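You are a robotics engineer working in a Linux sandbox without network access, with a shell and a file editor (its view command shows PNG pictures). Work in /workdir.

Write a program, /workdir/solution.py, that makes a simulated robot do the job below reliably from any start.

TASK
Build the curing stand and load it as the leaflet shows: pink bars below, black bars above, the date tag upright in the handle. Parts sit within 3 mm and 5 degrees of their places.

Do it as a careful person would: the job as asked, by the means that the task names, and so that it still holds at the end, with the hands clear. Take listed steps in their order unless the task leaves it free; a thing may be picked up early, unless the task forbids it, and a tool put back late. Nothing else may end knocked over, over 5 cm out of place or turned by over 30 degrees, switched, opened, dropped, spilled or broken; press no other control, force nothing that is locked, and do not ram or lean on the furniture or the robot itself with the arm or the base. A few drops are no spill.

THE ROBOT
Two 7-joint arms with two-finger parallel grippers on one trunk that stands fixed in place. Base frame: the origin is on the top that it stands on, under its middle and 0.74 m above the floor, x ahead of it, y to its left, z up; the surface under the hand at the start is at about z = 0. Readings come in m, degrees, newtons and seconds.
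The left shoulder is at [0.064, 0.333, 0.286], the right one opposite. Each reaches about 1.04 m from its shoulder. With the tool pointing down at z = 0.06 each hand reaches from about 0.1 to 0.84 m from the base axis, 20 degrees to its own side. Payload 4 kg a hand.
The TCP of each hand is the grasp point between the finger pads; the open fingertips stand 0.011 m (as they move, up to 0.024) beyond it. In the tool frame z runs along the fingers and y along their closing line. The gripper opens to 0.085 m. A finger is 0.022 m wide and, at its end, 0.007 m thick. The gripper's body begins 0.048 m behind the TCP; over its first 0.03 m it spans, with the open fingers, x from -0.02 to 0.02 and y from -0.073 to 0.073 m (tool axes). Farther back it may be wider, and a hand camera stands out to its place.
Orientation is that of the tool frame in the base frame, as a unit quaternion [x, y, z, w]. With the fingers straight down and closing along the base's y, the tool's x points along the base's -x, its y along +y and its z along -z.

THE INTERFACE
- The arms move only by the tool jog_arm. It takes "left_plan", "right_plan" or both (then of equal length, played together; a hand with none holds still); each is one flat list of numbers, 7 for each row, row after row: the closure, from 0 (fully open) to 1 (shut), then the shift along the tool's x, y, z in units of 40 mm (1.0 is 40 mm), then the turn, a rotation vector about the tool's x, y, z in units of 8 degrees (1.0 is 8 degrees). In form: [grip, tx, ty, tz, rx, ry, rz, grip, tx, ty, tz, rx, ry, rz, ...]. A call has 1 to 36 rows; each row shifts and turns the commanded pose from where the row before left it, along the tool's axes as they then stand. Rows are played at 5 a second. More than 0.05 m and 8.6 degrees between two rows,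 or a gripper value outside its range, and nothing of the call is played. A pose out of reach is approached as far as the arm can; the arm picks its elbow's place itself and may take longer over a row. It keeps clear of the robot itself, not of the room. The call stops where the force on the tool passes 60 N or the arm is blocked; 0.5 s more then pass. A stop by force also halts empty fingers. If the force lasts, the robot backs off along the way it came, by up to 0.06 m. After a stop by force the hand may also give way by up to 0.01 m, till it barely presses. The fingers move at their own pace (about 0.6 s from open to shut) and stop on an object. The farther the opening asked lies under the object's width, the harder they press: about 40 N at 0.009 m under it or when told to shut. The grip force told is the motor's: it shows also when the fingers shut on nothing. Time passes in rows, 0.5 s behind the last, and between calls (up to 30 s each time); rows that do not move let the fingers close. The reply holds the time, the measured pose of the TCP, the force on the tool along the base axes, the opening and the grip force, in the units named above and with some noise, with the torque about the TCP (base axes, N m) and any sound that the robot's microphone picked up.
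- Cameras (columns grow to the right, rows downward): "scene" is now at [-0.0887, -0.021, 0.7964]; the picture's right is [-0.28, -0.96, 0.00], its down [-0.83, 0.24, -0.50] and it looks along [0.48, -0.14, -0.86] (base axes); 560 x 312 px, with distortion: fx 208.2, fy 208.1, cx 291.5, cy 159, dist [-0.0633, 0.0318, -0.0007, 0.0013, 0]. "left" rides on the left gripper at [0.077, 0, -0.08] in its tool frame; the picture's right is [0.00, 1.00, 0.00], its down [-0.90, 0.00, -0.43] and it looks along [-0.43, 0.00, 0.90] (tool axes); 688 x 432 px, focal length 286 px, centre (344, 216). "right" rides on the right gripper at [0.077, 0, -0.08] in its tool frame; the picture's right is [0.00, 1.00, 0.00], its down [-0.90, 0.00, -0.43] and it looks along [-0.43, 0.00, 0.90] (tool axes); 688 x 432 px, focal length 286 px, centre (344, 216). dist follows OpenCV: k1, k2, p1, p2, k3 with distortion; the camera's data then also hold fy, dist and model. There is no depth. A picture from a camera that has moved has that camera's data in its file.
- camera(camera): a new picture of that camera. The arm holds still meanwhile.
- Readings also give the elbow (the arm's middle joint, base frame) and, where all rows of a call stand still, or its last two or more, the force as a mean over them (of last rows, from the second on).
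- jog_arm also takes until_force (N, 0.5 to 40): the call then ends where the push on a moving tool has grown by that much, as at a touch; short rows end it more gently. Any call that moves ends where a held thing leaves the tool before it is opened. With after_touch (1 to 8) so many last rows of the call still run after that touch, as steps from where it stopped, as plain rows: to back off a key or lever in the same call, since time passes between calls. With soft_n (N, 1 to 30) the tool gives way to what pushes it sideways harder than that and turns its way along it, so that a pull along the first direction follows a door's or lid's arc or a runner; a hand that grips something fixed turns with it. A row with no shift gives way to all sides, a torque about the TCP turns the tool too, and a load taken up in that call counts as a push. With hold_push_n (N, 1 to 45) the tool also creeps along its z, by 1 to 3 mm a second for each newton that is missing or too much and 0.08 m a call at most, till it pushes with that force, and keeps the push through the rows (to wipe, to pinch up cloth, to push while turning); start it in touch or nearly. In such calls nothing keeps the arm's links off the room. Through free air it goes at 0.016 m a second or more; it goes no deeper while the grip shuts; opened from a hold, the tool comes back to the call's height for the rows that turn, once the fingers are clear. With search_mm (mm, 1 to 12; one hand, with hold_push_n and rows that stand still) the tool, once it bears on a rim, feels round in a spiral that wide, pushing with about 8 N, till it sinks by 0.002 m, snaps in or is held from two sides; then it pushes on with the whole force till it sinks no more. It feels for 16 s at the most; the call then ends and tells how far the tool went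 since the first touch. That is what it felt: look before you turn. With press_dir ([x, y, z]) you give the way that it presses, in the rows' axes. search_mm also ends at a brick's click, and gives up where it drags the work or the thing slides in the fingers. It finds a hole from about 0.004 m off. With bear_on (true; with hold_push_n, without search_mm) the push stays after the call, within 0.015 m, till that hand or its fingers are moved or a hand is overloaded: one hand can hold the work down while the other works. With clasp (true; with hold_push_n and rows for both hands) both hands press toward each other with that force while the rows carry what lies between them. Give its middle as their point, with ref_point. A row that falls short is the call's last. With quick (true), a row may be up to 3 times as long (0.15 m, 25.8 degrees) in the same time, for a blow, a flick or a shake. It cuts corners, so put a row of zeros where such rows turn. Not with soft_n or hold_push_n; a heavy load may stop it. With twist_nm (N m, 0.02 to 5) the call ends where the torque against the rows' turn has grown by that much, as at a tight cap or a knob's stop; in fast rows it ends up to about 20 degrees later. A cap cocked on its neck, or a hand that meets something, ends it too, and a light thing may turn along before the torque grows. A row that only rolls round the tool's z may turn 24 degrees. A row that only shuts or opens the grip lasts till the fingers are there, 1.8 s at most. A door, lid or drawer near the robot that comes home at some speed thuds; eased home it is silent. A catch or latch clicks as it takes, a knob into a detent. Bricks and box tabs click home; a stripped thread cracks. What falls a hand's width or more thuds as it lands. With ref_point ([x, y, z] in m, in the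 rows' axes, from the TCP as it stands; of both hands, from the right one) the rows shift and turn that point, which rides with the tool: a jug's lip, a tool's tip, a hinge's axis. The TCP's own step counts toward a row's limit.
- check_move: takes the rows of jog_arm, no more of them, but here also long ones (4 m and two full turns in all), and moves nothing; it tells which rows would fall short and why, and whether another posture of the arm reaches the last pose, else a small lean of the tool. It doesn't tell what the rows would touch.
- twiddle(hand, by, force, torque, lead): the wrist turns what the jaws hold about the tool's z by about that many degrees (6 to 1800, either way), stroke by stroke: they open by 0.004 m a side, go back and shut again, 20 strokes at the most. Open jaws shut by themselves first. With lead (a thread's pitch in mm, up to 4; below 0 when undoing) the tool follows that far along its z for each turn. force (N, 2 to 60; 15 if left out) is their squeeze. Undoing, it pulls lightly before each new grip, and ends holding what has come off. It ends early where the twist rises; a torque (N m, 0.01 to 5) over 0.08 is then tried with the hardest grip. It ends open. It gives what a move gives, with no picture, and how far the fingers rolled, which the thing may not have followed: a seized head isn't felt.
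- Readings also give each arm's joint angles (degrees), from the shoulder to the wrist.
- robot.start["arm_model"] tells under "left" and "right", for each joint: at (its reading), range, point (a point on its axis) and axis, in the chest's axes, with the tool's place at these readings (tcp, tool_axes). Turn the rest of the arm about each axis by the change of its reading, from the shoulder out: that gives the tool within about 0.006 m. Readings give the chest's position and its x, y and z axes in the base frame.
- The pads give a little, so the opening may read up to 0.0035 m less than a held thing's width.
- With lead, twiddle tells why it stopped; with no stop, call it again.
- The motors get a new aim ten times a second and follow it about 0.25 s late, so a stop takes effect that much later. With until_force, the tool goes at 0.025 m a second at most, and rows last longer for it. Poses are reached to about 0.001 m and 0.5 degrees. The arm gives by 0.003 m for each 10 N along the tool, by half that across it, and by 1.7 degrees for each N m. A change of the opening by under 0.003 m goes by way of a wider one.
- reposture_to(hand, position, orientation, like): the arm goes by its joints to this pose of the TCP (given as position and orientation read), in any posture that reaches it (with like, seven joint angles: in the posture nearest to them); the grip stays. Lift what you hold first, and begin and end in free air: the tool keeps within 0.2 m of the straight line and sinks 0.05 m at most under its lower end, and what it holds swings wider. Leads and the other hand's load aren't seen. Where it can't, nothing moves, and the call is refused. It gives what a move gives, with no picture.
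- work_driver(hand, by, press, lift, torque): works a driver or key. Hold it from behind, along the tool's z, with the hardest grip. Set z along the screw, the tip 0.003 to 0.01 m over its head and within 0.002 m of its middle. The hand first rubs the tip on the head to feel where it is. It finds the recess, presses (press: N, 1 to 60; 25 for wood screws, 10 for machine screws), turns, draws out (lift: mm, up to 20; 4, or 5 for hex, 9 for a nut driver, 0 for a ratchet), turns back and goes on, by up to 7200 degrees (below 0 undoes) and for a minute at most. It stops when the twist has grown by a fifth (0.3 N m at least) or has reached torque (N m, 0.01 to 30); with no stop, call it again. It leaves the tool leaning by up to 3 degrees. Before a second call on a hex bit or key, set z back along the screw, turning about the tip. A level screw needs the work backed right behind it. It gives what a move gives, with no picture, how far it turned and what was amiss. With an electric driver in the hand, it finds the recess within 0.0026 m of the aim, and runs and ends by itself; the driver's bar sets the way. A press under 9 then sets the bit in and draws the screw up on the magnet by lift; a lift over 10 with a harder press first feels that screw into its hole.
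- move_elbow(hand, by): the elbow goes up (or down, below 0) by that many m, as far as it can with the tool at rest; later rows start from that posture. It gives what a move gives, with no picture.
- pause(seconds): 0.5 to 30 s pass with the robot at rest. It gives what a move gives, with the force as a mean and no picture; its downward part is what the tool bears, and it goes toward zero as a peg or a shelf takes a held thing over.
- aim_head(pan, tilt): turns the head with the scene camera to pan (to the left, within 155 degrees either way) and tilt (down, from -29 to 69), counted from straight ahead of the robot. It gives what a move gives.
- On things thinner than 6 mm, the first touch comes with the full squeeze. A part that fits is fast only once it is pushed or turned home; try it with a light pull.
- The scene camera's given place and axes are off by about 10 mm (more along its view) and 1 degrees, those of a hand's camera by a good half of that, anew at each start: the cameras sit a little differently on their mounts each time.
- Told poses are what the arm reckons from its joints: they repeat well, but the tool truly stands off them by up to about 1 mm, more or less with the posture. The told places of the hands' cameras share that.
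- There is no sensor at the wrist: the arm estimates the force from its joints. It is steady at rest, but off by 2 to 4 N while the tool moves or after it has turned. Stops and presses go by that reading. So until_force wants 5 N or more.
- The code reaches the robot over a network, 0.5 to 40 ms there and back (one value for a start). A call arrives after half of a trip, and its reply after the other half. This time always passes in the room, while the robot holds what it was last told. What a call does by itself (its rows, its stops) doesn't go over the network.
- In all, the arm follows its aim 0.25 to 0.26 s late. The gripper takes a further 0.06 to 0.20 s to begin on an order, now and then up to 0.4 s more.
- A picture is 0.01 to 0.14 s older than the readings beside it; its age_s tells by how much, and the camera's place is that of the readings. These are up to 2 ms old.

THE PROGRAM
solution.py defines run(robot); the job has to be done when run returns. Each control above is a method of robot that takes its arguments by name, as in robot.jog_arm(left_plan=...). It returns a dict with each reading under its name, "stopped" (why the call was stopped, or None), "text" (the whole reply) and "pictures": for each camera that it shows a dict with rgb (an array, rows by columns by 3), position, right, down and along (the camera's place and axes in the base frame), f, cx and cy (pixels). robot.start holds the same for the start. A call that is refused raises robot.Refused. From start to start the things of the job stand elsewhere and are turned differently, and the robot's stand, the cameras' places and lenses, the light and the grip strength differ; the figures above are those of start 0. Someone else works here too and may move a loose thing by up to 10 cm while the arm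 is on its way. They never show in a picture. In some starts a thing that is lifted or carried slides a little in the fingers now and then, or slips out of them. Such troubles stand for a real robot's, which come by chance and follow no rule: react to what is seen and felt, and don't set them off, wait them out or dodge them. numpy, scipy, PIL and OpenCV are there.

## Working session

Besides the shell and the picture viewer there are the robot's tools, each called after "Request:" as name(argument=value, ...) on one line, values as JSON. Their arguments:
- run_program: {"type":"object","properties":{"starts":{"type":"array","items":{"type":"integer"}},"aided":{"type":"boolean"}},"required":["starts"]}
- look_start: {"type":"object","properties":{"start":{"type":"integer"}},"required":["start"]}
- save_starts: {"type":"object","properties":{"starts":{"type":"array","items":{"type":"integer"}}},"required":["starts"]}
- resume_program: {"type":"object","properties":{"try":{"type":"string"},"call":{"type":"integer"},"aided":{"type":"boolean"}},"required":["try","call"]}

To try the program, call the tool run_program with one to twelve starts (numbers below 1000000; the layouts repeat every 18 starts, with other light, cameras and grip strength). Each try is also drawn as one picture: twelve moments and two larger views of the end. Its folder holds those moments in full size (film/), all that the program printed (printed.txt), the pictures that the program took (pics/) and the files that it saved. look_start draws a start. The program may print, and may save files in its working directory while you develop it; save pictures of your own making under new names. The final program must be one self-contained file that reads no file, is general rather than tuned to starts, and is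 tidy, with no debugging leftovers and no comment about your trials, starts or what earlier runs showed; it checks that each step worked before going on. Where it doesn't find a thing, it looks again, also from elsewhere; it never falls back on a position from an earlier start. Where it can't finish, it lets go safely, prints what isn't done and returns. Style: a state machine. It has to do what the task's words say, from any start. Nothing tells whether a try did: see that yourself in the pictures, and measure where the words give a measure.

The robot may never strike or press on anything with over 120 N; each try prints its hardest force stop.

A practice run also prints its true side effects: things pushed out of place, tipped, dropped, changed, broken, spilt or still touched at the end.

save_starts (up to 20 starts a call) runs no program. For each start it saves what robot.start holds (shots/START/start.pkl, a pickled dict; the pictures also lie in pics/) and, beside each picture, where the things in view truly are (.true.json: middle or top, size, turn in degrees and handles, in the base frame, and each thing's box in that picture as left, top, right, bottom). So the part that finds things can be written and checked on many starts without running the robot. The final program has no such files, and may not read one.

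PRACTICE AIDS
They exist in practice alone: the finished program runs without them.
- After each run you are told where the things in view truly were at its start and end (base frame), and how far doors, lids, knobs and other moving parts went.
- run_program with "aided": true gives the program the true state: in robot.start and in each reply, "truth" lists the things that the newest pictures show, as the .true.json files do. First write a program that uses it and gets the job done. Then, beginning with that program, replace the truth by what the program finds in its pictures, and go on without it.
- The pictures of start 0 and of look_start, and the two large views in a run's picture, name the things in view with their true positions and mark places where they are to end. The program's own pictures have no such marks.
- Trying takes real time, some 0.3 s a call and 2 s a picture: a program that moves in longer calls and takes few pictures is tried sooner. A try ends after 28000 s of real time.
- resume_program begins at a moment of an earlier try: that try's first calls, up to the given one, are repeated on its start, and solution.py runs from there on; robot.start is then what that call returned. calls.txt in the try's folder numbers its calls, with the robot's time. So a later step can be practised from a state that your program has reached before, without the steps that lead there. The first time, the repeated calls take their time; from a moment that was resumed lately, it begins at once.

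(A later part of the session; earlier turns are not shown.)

```bash
cd /workdir && wc -l src/*.py && cat src/01_head.py src/03_view.py src/04_fit.py
```

```text
   145 src/01_head.py
    59 src/02_hand.py
   164 src/03_view.py
   212 src/04_fit.py
   620 src/05_parts.py
   294 src/06_arm.py
   251 src/07_plan.py
   498 src/08_job.py
  2243 total
"""Build the soap curing stand and load it in the order of the leaflet.

Pink bars go into the lower deck, then the four posts, the upper deck, the black bars and
last the date tag.  Parts are found and measured by fitting their edges to the pictures.
Lengths are in metres, angles in radians, poses are 4 x 4 matrices in the base frame.
"""
from collections import Counter
from dataclasses import dataclass, field, replace
from enum import Enum, auto
from functools import cached_property, lru_cache
from itertools import product

import cv2
import numpy as np
from numpy.linalg import inv, norm
from scipy.optimize import least_squares
from scipy.spatial.transform import Rotation

DEG = np.pi / 180
UP = np.array([0.0, 0.0, 1.0])

# The kit.  A deck's frame lies in the middle of its top face, with x across and y along it.
DECK_HALF = (0.058, 0.150)
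LOWER_TOP, LOWER_THICK, UPPER_THICK = 0.033, 0.024, 0.012
POCKET_HALF, POCKET_DEPTH = (0.0387, 0.0151), 0.006
POCKETS = (-0.095, -0.045, 0.045, 0.095)
HOLE_RADIUS = 0.005
HOLES = tuple(product((0.043, -0.043), (0.135, -0.135)))
HANDLE_HALF, HANDLE_TOP = (0.0305, 0.007), 0.040
SLOT_HALF, SLOT_DEPTH = (0.0262, 0.0028), 0.012
BAR_HALF = np.array([0.0375, 0.014, 0.0415])
WAVE_LENGTH, WAVE_HEIGHT = 0.025, 0.0047
POST_RADIUS, POST_BODY, PEG_RADIUS, PEG_LENGTH = 0.009, 0.100, 0.0048, 0.016
TAG_HALF, STRIPE_FOOT = np.array([0.025, 0.002, 0.0225]), 0.018
# Rounded edges make these parts look a little smaller than they are.
BAR_ROUNDING, TAG_ROUNDING = (0.0003, 0.0002, 0.0001), (0.0004, 0.0, 0.0)

# The board and what is around it, in the site frame: on the table, under the lower deck.
BOARD_MIDDLE, BOARD_HALF, BOARD_TOP = (-0.075, 0.0), (0.150, 0.425), 0.009
POST_RACKS, POST_RACK_HALF, RACK_TOP = ((-0.120, 0.2475), (-0.120, -0.2475)), (0.020, 0.055), 0.027
POST_PITCH = 0.065
TAG_RACK, TAG_RACK_HALF, TAG_RACK_FLOOR = (-0.192, -0.247), (0.012, 0.031), 0.013
TAG_RACK_TOP = 0.027
CRADLE_HALVES, CRADLE_TOP = ((0.040, 0.162), (0.070, 0.105)), 0.021
TABLE_X, TABLE_Y = (-0.48, 0.29), (-0.60, 0.60)
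LEAFLET_FOOT, LEAFLET_LEAN, LEAFLET_HALF_WIDTH, LEAFLET_TOP = 0.094, 0.132, 0.211, 0.265
ROBOT_COLUMNS = (((0.0, 0.0), (0.05, 0.05), 0, 0.14), ((-0.08, 0.0), (0.06, 0.06), 0, 1.0),
                 ((0.06, 0.33), (0.05, 0.05), 0, 0.36), ((0.06, -0.33), (0.05, 0.05), 0, 0.36))


class Setback(Exception):
    """A step did not work out; the state machine looks again and retries."""


# ------------------------------------------------------------------------------- geometry

def make_pose(axes=np.eye(3), origin=(0, 0, 0)):
    pose = np.eye(4)
    pose[:3, :3], pose[:3, 3] = axes, origin
    return pose


def shift(x=0.0, y=0.0, z=0.0):
    return make_pose(origin=(x, y, z))


def turn(x=0.0, y=0.0, z=0.0):
    """The pose that turns by a rotation vector."""
    return make_pose(cv2.Rodrigues(np.array([x, y, z], float))[0])


def nudge(pose, step, axes=np.eye(3)):
    """Shift and turn a pose about its own origin; the six numbers count along `axes`."""
    return make_pose(turn(*(axes @ step[3:]))[:3, :3] @ pose[:3, :3], pose[:3, 3] + axes @ step[:3])


def step_between(start, end):
    """The shift and rotation vector, along the base axes, that lead from one pose to another."""
    rotation = Rotation.from_matrix(end[:3, :3] @ start[:3, :3].T).as_rotvec()
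    return np.r_[end[:3, 3] - start[:3, 3], rotation]


def gap(first, second):
    """Distance and angle between two poses."""
    step = step_between(first, second)
    return norm(step[:3]), norm(step[3:])


def place(pose, points):
    """Points carried by a pose, or by each of a stack of poses."""
    return points @ np.swapaxes(pose[..., :3, :3], -1, -2) + pose[..., None, :3, 3]


def unit(vectors):
    return vectors / np.maximum(norm(vectors, axis=-1, keepdims=True), 1e-12)


def wrap(angle):
    return (angle + np.pi) % (2 * np.pi) - np.pi


def heading(pose):
    """The direction of a pose's x axis, seen from above."""
    return np.arctan2(pose[1, 0], pose[0, 0])


def grid(*axes):
    return np.stack(np.meshgrid(*axes, indexing="ij"), -1).reshape(-1, len(axes))


def span(low, high, step):
    return np.linspace(low, high, int(np.ceil((high - low) / step - 1e-9)) + 1)


def box(low, high):
    """The eight corners of a box."""
    return grid(*zip(low, high))


def slab(middle, half, bottom, top):
    return box((middle[0] - half[0], middle[1] - half[1], bottom),
               (middle[0] + half[0], middle[1] + half[1], top))


def skin(corners, step):
    """Points all over the faces of a solid with eight corners, ordered as `box` gives them."""
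    cube = corners.reshape(2, 2, 2, 3)
    counts = [int(np.ceil(norm(np.diff(cube, axis=k), axis=-1).max() / step)) + 1 for k in range(3)]
    shares = grid(*[np.linspace(0, 1, count) for count in counts])
    shares = shares[((shares == 0) | (shares == 1)).any(1)]
    weights = np.stack([1 - shares, shares], -1)
    return np.einsum("ni,nj,nk,ijkd->nd", weights[:, 0], weights[:, 1], weights[:, 2], cube)


def carry(pose, solids):
    return list(place(pose, solids.reshape(-1, 3)).reshape(-1, 8, 3))


def overlap(points, solids):
    """The share of the points that lie inside one of the boxes."""
    corners = np.array(solids)
    local = (points - corners[:, :1]) @ inv(corners[:, (4, 2, 1)] - corners[:, :1])
    return (np.abs(local - 0.5) < 0.5).all(-1).any(0).mean()


# ------------------------------------------------------------------------------- pictures

def camera_pose(picture):
    axes = np.c_[picture["right"], picture["down"], picture["along"]]
    return make_pose(Rotation.from_matrix(axes).as_matrix(), picture["position"])


def slope_products(image):
    """The squared slopes along an image's first and second index, and their product, over all colours."""
    first, second = (cv2.Sobel(image, -1, k, 1 - k, scale=0.125) for k in (0, 1))
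    return [np.einsum("ijc,ijc->ij", a, b) for a, b in ((first, first), (second, second), (first, second))]


class View:
    """One picture, the pose of its camera and the pixels that the fingers leave free."""

    def __init__(self, picture, pose, tool=None, opening=FULL_OPENING):
        self.picture, self.pose, self.tool, self.opening = picture, pose, tool, opening
        self.focal = np.array([picture["f"], picture.get("fy", picture["f"])])
        self.centre = np.array([picture["cx"], picture["cy"]])
        self.distortion = picture.get("dist")
        self.rgb = np.ascontiguousarray(picture["rgb"], np.uint8)
        self.free = np.zeros(self.rgb.shape[:2], np.uint8)
        self.free[3:-3, 3:-3] = 1
        if tool is not None:
            for solid in finger_solids(opening):
                self.paint(self.free, place(tool, solid), 0, grow=4)

    def smoothed(self, blur=0.7):
        return cv2.GaussianBlur(self.rgb.astype(np.float32), (0, 0), blur)

    def remounted(self, mount):
        return View(self.picture, self.tool @ mount, self.tool, self.opening)

    def project(self, points):
        """Pixels of points in the base frame; those not in front fall outside the picture."""
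        local = (points - self.pose[:3, 3]) @ self.pose[:3, :3]
        flat = np.clip(local[..., :2] / np.maximum(local[..., 2:], 1e-4), -4, 4)
        if self.distortion is not None:
            k1, k2, p1, p2, k3 = self.distortion
            x, y = flat[..., 0], flat[..., 1]
            r2 = x * x + y * y
            radial = 1 + r2 * (k1 + r2 * (k2 + r2 * k3))
            flat = np.stack([x * radial + 2 * p1 * x * y + p2 * (r2 + 2 * x * x),
                             y * radial + 2 * p2 * x * y + p1 * (r2 + 2 * y * y)], -1)
        return flat * self.focal + self.centre

    def paint(self, canvas, corners, value, grow=0):
        """Fill the outline of a convex solid, grown by some pixels."""
        hull = cv2.convexHull(np.round(self.project(corners)).astype(np.int32))
        cv2.fillConvexPoly(canvas, hull, value)
        if grow:
            cv2.polylines(canvas, [hull], True, value, 2 * grow)

    @staticmethod
    def indices(canvas, pixels):
        """Rows and columns of the nearest pixels; beyond the picture, those of its rim."""
        return (np.clip(pixels[..., 1] + 0.5, 0, canvas.shape[0] - 1).astype(np.intp),
                np.clip(pixels[..., 0] + 0.5, 0, canvas.shape[1] - 1).astype(np.intp))

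    @staticmethod
    def read(canvas, pixels):
        return canvas[View.indices(canvas, pixels)]

    @cached_property
    def slopes(self):
        """The picture's slopes to the right and downward, as short integers in 128ths."""
        image = self.smoothed()
        return [np.round(cv2.Sobel(image, -1, dx, 1 - dx, scale=16)).astype(np.int16) for dx in (1, 0)]

    def profiles(self, pixels, normals, radius, falling):
        """From 0 to 1, how much of an edge there is at each half pixel along the normals."""
        offsets = np.arange(-2 * radius, 2 * radius + 1) / 2
        spots = (pixels[:, None] + offsets[:, None] * normals[:, None]).astype(np.float32)
        dx, dy = (cv2.remap(slope, spots, None, cv2.INTER_CUBIC) / np.float32(128) for slope in self.slopes)
        nx, ny = normals.T.astype(np.float32)[..., None, None]
        across, along = dx * nx + dy * ny, dy * nx - dx * ny
        power = np.einsum("nsc,nsc->ns", across, across)
        size = power / np.sqrt(power + np.einsum("nsc,nsc->ns", along, along) + 1e-6)
        if falling:
            size *= across[..., 0] < 0
        size = np.maximum(size - 0.8 * cv2.blur(size, (15, 1), borderType=cv2.BORDER_REPLICATE), 0)
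        level = cv2.remap(self.rgb, spots, None, cv2.INTER_NEAREST)[..., 1].mean(1, np.float32, keepdims=True)
        return size / (size + 0.5 + 0.02 * level)

    def balanced(self):
        """Log red/green, log green/blue and log brightness, with the colour cast taken out."""
        logs = np.log(self.smoothed(1.06) + 6)
        chroma = logs[..., :2] - logs[..., 1:]
        lit = (logs[..., 1] > 3.8) & (logs.max(-1) < 5.5)
        samples = chroma[lit & (self.free > 0)][::7]
        grey = np.zeros(2)
        for width in (0.3, 0.15, 0.08):
            weights = np.exp(-0.5 * ((samples - grey) ** 2).sum(1) / width ** 2) + 1e-9
            weights *= 1 + 3 * (samples[:, 0] > 0.3 * samples[:, 1] - 0.04)
            grey = weights @ samples / weights.sum()
        return *np.moveaxis(chroma - grey.astype(np.float32), -1, 0), logs.mean(-1)

    @cached_property
    def colours(self):
        """For each colour, how well each pixel shows it, in 255ths; a glare makes pink white and black grey."""
        def least(*levels):
            return np.clip(np.min(levels, 0), 0, 1)

        red, yellow, light = self.balanced()
        darkness = np.median(light) - light
        rosy, green = least((red - 0.08) / 0.1, (0.55 * red - yellow) / 0.08), least((-red - 0.04) / 0.08)
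        wood = least((yellow - 0.12) / 0.12, (yellow - 0.55 * red) / 0.08)
        dull = least(np.maximum(1 - wood - green, (darkness - 0.4) / 0.5))
        levels = {"green": green, "wood": wood,
                  "pale": np.maximum(wood, least((light - 5.1) / 0.2, (0.12 - red) / 0.06)),
                  "pink": np.maximum(rosy, 0.45 * least((light - 5.3) / 0.1, (0.1 - yellow) / 0.05)),
                  "black": least(dull - rosy) * np.clip(0.45 + 0.7 * darkness, 0.45, 1)}
        return {colour: np.round(255 * level).astype(np.uint8) for colour, level in levels.items()}

    def likeness(self, colour, pixels):
        """From 0 to 1, how well some pixels show a colour."""
        return self.read(self.colours[colour], pixels) / np.float32(255)

    def edge_plan(self, points):
        """For a level grid of points: the edges' direction as a doubled angle, and a weight."""
        pixels = self.project(points).astype(np.float32)
        weight = cv2.erode(self.read(self.free, pixels), np.ones((3, 3))).astype(np.float32)
        xx, yy, xy = slope_products(np.log(cv2.remap(self.smoothed(), pixels, None, cv2.INTER_LINEAR) + 20))
        scale = weight / (xx + yy + 0.05 ** 2)
        return np.dstack([(xx - yy) * scale, 2 * xy * scale, weight])

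    def colour_plan(self, points, colour):
        """For a grid of points: how well each shows a colour, and a weight."""
        pixels = self.project(points)
        weight = self.read(self.free, pixels).astype(np.float32)
        return np.dstack([self.likeness(colour, pixels) * weight, weight])


def find_site(view):
    """The rough site frame from an overview: wooden deck and racks on the green board."""
    cell = 0.005
    xs, ys = span(-0.2, 1.0, cell), span(-0.9, 0.9, cell)
    pixels = view.project(np.c_[grid(xs, ys), np.full(len(xs) * len(ys), 0.02)])
    wood, green = ((view.likeness(colour, pixels) * view.read(view.free, pixels)).reshape(len(xs), -1)
                   for colour in ("wood", "green"))
    offsets = span(-0.5, 0.5, cell)
    best = (-np.inf, None)
    for yaw in span(-60 * DEG, 60 * DEG, 2 * DEG):
        local = grid(offsets, offsets) @ turn(z=yaw)[:2, :2]

        def patch(middle, half, grow=0.0):
            inside = (np.abs(local - middle) <= np.add(half, grow)).all(1)
            return inside.reshape(len(offsets), -1).astype(np.float32)

        def contrast(middle, half, rim):
            inside, around = patch(middle, half), patch(middle, half, rim) - patch(middle, half)
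            return inside / inside.sum() - around / around.sum()

        wooden = contrast((0, 0), DECK_HALF, 0.02) + sum(0.3 * contrast(rack, POST_RACK_HALF, 0.015)
                                                         for rack in POST_RACKS)
        score = (cv2.filter2D(wood, -1, wooden, borderType=cv2.BORDER_CONSTANT)
                 + cv2.filter2D(green, -1, contrast(BOARD_MIDDLE, BOARD_HALF, 0.04), borderType=cv2.BORDER_CONSTANT))
        row, column = np.unravel_index(score.argmax(), score.shape)
        if score[row, column] > best[0]:
            best = (score[row, column], shift(xs[row], ys[column]) @ turn(z=yaw))
    return best


# ------------------------------------------------------------------------------- outlines
# An outline has one row for each edge point: the point and the normals of the two faces there.

def edge(start, end, first, second, step=0.005):
    count = max(2, round(norm(np.subtract(end, start)) / step))
    points = start + (np.arange(count)[:, None] + 0.5) / count * np.subtract(end, start)
    return np.stack(np.broadcast_arrays(points, np.array(first, float), np.array(second, float)), 1)


def rectangle(middle, half, height, face=1, walls=1, step=0.005):
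    """The edges round a level face that looks up or down; the walls look outward or inward."""
    edges = []
    for axis, side in product((0, 1), (1, -1)):
        out, along = side * np.eye(3)[axis], np.eye(3)[1 - axis]
        centre = np.r_[middle, height] + half[axis] * out
        edges.append(edge(centre - half[1 - axis] * along, centre + half[1 - axis] * along,
                          face * UP, walls * out, step))
    return np.vstack(edges)


def circle(middle, radius, height, face=1, walls=1, count=14):
    angles = np.arange(count) * 2 * np.pi / count
    out = np.c_[np.cos(angles), np.sin(angles), 0 * angles]
    return np.stack(np.broadcast_arrays(np.r_[middle, height] + radius * out, face * UP, walls * out), 1)


def uprights(half, bottom, top, step=0.005):
    """The four upright edges of a box."""
    return np.vstack([edge((x * half[0], y * half[1], bottom), (x * half[0], y * half[1], top),
                           (x, 0, 0), (0, y, 0), step) for x, y in product((1, -1), repeat=2)])


def rounded(edges, half, rounding):
    outline = np.vstack(edges)
    outline[:, 0] *= 1 - rounding / half
    return outline


def bar_outline():
    x = span(-BAR_HALF[0] + 0.002, BAR_HALF[0] - 0.002, 0.003)
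    phase = 2 * np.pi * x / WAVE_LENGTH
    z = BAR_HALF[2] - WAVE_HEIGHT * (1 - np.cos(phase)) / 2
    tops = unit(np.c_[np.pi * WAVE_HEIGHT / WAVE_LENGTH * np.sin(phase), 0 * x, 1 + 0 * x])
    trough = BAR_HALF[2] - WAVE_HEIGHT
    edges = [rectangle((0, 0), BAR_HALF, -BAR_HALF[2], face=-1, step=0.004), uprights(BAR_HALF, -BAR_HALF[2], trough)]
    for side in (1, -1):
        edges.append(np.stack(np.broadcast_arrays(np.c_[x, side * BAR_HALF[1] + 0 * x, z], tops, (0, side, 0)), 1))
        edges.append(edge((side * BAR_HALF[0], -BAR_HALF[1], trough), (side * BAR_HALF[0], BAR_HALF[1], trough),
                          UP, (side, 0, 0), 0.004))
    return rounded(edges, BAR_HALF, BAR_ROUNDING)


def tag_outline():
    """The tag's edges, and the foot of the stripe that is printed along the top of both faces."""
    edges = [rectangle((0, 0), TAG_HALF, face * TAG_HALF[2], face, step=0.002) for face in (1, -1)]
    edges += [edge((-TAG_HALF[0], side * TAG_HALF[1], STRIPE_FOOT), (TAG_HALF[0], side * TAG_HALF[1], STRIPE_FOOT),
                   (0, side, 0), (0, side, 0.01), 0.002) for side in (1, -1)]
    return rounded([*edges, uprights(TAG_HALF, -TAG_HALF[2], TAG_HALF[2], 0.002)], TAG_HALF, TAG_ROUNDING)


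def post_outline(eye, up):
    """The rims and flanks that a post shows to a camera at `eye`; shade makes a lying one look thinner."""
    toward, shade = unit(eye * (1, 1, 0)), 0.0007 * norm(up[:2])
    shoulder, tip = POST_BODY / 2, POST_BODY / 2 + PEG_LENGTH
    edges = [circle((0, 0), POST_RADIUS - shade, face * shoulder, face, count=32) for face in (1, -1)]
    edges += [circle((0, 0), PEG_RADIUS - 0.0012, face * tip, face, count=10) for face in (1, -1)]
    for side, (radius, low, high, step) in product((1, -1), ((POST_RADIUS - shade, -shoulder, shoulder, 0.004),
                                                             (PEG_RADIUS - shade, shoulder, tip - 0.002, 0.002),
                                                             (PEG_RADIUS - shade, 0.002 - tip, -shoulder, 0.002))):
        out = turn(z=side * np.arccos(min(0.9, radius / norm(eye[:2]))))[:3, :3] @ toward
        edges.append(edge(radius * out + low * UP, radius * out + high * UP, toward, out, step))
    outline = np.vstack(edges)
    rays = outline[:, :1] + np.linspace(0.002, 0.04, 12)[:, None] * unit(eye - outline[:, :1])
    radii = np.select([np.abs(rays[..., 2]) < shoulder, np.abs(rays[..., 2]) < tip], [POST_RADIUS, PEG_RADIUS])
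    return outline[(norm(rays[..., :2], axis=-1) > radii - shade - 0.0002).all(1)]


def deck_outline(upper):
    rim = rectangle((0, 0), DECK_HALF, 0)
    edges = [circle(hole, HOLE_RADIUS, 0, walls=-1) for hole in HOLES]
    edges += [rectangle((0, y), POCKET_HALF, 0, walls=-1) for y in POCKETS]
    if upper:
        return np.vstack([rim, *edges, rectangle((0, 0), HANDLE_HALF, HANDLE_TOP, step=0.003),
                          rectangle((0, 0), SLOT_HALF, HANDLE_TOP, walls=-1, step=0.003)])
    beside_cradle = (np.abs(rim[:, 0, :2]) < np.min(CRADLE_HALVES, 0)).any(1)
    return np.vstack([rim[~beside_cradle], *edges])


def leaflet_outline():
    """The rim of the leaflet's front; its frame lies in the middle of its foot."""
    top, side = np.array([LEAFLET_LEAN, 0, LEAFLET_TOP]), np.array([0, LEAFLET_HALF_WIDTH, 0])
    front = unit(np.cross(top, side))
    return np.vstack([edge(-side, side, front, -unit(top), 0.02), edge(top - side, top + side, front, unit(top), 0.02),
                      edge(side, top + side, front, unit(side)), edge(-side, top - side, front, -unit(side))])


# ------------------------------------------------------------------------------- fitting

def hidden(eye, points, solids):
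    """Which points lie behind one of the boxes, as seen from `eye`."""
    if not len(solids):
        return np.zeros(len(points), bool)
    corners = np.array(solids)
    to_cube = inv(corners[:, (4, 2, 1)] - corners[:, :1])
    start = (eye - corners[:, :1]) @ to_cube
    ray = (points - eye) @ to_cube + 1e-12
    near, far = -start / ray, (1 - start) / ray
    enter, leave = np.minimum(near, far).max(-1), np.maximum(near, far).min(-1)
    return ((enter < leave) & (leave > 0) & (enter < 1 - 0.002 / norm(points - eye, axis=1))).any(0)


def trace(shape, pose, axes, view, solids):
    """The visible edge points' pixels and normals, and how a step of the pose moves them."""
    eye = view.pose[:3, 3]
    own_eye = (eye - pose[:3, 3]) @ pose[:3, :3]
    outline = shape.outline(own_eye, pose[2, :3])
    facing = np.einsum("nkd,nd->nk", outline[:, 1:], unit(own_eye - outline[:, 0]))
    outline = outline[(facing[:, 0] if shape.bright_top else facing.max(1)) > 0.08]
    points = place(pose, outline[:, 0])
    pixels = view.project(points)
    seen = view.read(view.free, pixels) > 0
    seen[seen] = ~hidden(eye, points[seen], [*solids, *place(pose, shape.screens[:, None]).reshape(-1, 8, 3)])
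    outline, points, pixels = outline[seen], points[seen], pixels[seen]
    across = np.cross(points - eye, np.cross(outline[:, 1], outline[:, 2]) @ pose[:3, :3].T)
    across *= np.sign((across * (outline[:, 2] @ pose[:3, :3].T)).sum(1) + 1e-15)[:, None]
    flat = across @ view.pose[:3, :2]
    depth = (points - eye) @ view.pose[:3, 2]
    slope = across * (view.focal[0] / (depth * norm(flat, axis=1) + 1e-15))[:, None]
    return pixels, unit(flat), np.c_[slope @ axes, np.cross(points - pose[:3, 3], slope) @ axes]


def survey_edges(shape, pose, axes, views, solids, spread):
    """Edge strength on both sides of every edge point in all views, in half pixels."""
    traces = [(view, *trace(shape, pose, axes, view, solids)) for view in views]
    slopes = np.vstack([np.zeros((0, 6)), *[slope for *_, slope in traces]])
    if len(slopes) < 12:
        return None
    radius = int(np.clip(2.5 * np.percentile(norm(slopes * spread, axis=1), 80) + 4, 4, 60))
    return slopes, np.vstack([view.profiles(pixels, normals, radius, shape.bright_top)
                              for view, pixels, normals, _ in traces if len(pixels)])


@dataclass
class Fit:
    pose: np.ndarray
    support: float = 0.0
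    count: int = 0
    sigma: np.ndarray = field(default_factory=lambda: np.ones(6))

    @property
    def merit(self):
        """The support, less for a fit that rests on few edge points."""
        return self.support * self.count / (self.count + 20)


SAMPLES = np.r_[np.zeros((1, 6)), np.random.default_rng(0).normal(size=(500, 6))]


def fit(shape, guess, spread, views, solids=(), axes=np.eye(3), scales=(1, 0.45, 0.2)):
    """The pose near a guess at which the outline lies on edges in the views.

    `spread` is the guess's uncertainty: three shifts and three turns, along `axes`.  The best
    of many sampled steps is taken at ever finer scales; it then competes with the guess itself.
    """
    pose, spread, drift = guess, np.array(spread, float), np.zeros(6)
    for scale in scales:
        edges = survey_edges(shape, pose, axes, views, solids, scale * spread)
        if edges is None:
            break
        slopes, strength = edges
        width, steps = strength.shape[1], SAMPLES * spread * scale
        strength = cv2.GaussianBlur(strength, (0, 1), width / 28)
        offsets = np.clip(2 * steps.astype(np.float32) @ slopes.T.astype(np.float32) + width / 2, 0, width - 1)
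        scores = strength.ravel()[offsets.astype(np.int32) + width * np.arange(len(slopes), dtype=np.int32)].mean(1)
        step = steps[np.argmax(scores * np.exp(-0.008 * (((drift + steps) / spread) ** 2).sum(1)))]
        pose, drift = nudge(pose, step, axes), drift + step
    starts = [(pose, drift), (guess, np.zeros(6))] if drift.any() else [(pose, drift)]
    return best_of(polish(shape, *start, spread, views, solids, axes) for start in starts)


def best_of(fits):
    return max(fits, key=lambda found: found.merit)


def polish(shape, pose, drift, spread, views, solids, axes):
    """Least squares on the nearest edges, from a pose that lies `drift` away from the guess."""
    for tolerance in (1.5, 0.9, 0.6, 0.5):
        edges = survey_edges(shape, pose, axes, views, solids, np.zeros(6))
        if edges is None:
            return Fit(pose)
        slopes, strength = edges
        offsets, peaks = nearest_peaks(strength, tolerance)
        step = np.zeros(6)
        for _ in range(4):
            weights = peaks / (1 + ((offsets - slopes @ step) / tolerance) ** 2) ** 2
            normal = (slopes.T * weights) @ slopes + np.diag(4 / spread ** 2)
            step = np.linalg.solve(normal, (slopes.T * weights) @ offsets - 4 * drift / spread ** 2)
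        pose, drift = nudge(pose, step, axes), drift + step
    support = np.mean(peaks * np.exp(-0.5 * ((offsets - slopes @ step) / 0.8) ** 2))
    return Fit(pose, support, len(slopes), 2 * np.sqrt(np.diag(inv(normal))))


def nearest_peaks(strength, tolerance):
    """Offset in pixels and height of each profile's best peak near its middle."""
    offsets = (np.arange(1, strength.shape[1] - 1) - strength.shape[1] // 2) / 2
    left, middle, right = strength[:, :-2], strength[:, 1:-1], strength[:, 2:]
    heights = middle * ((middle >= left) & (middle > right))
    best = np.argmax(heights * np.exp(-0.5 * (offsets / (1.5 * tolerance)) ** 2), 1)
    left, middle, right, heights = (values[np.arange(len(best)), best] for values in (left, middle, right, heights))
    return offsets[best] + np.clip(0.25 * (left - right) / np.minimum(left - 2 * middle + right, -1e-6), -0.25, 0.25), heights
```

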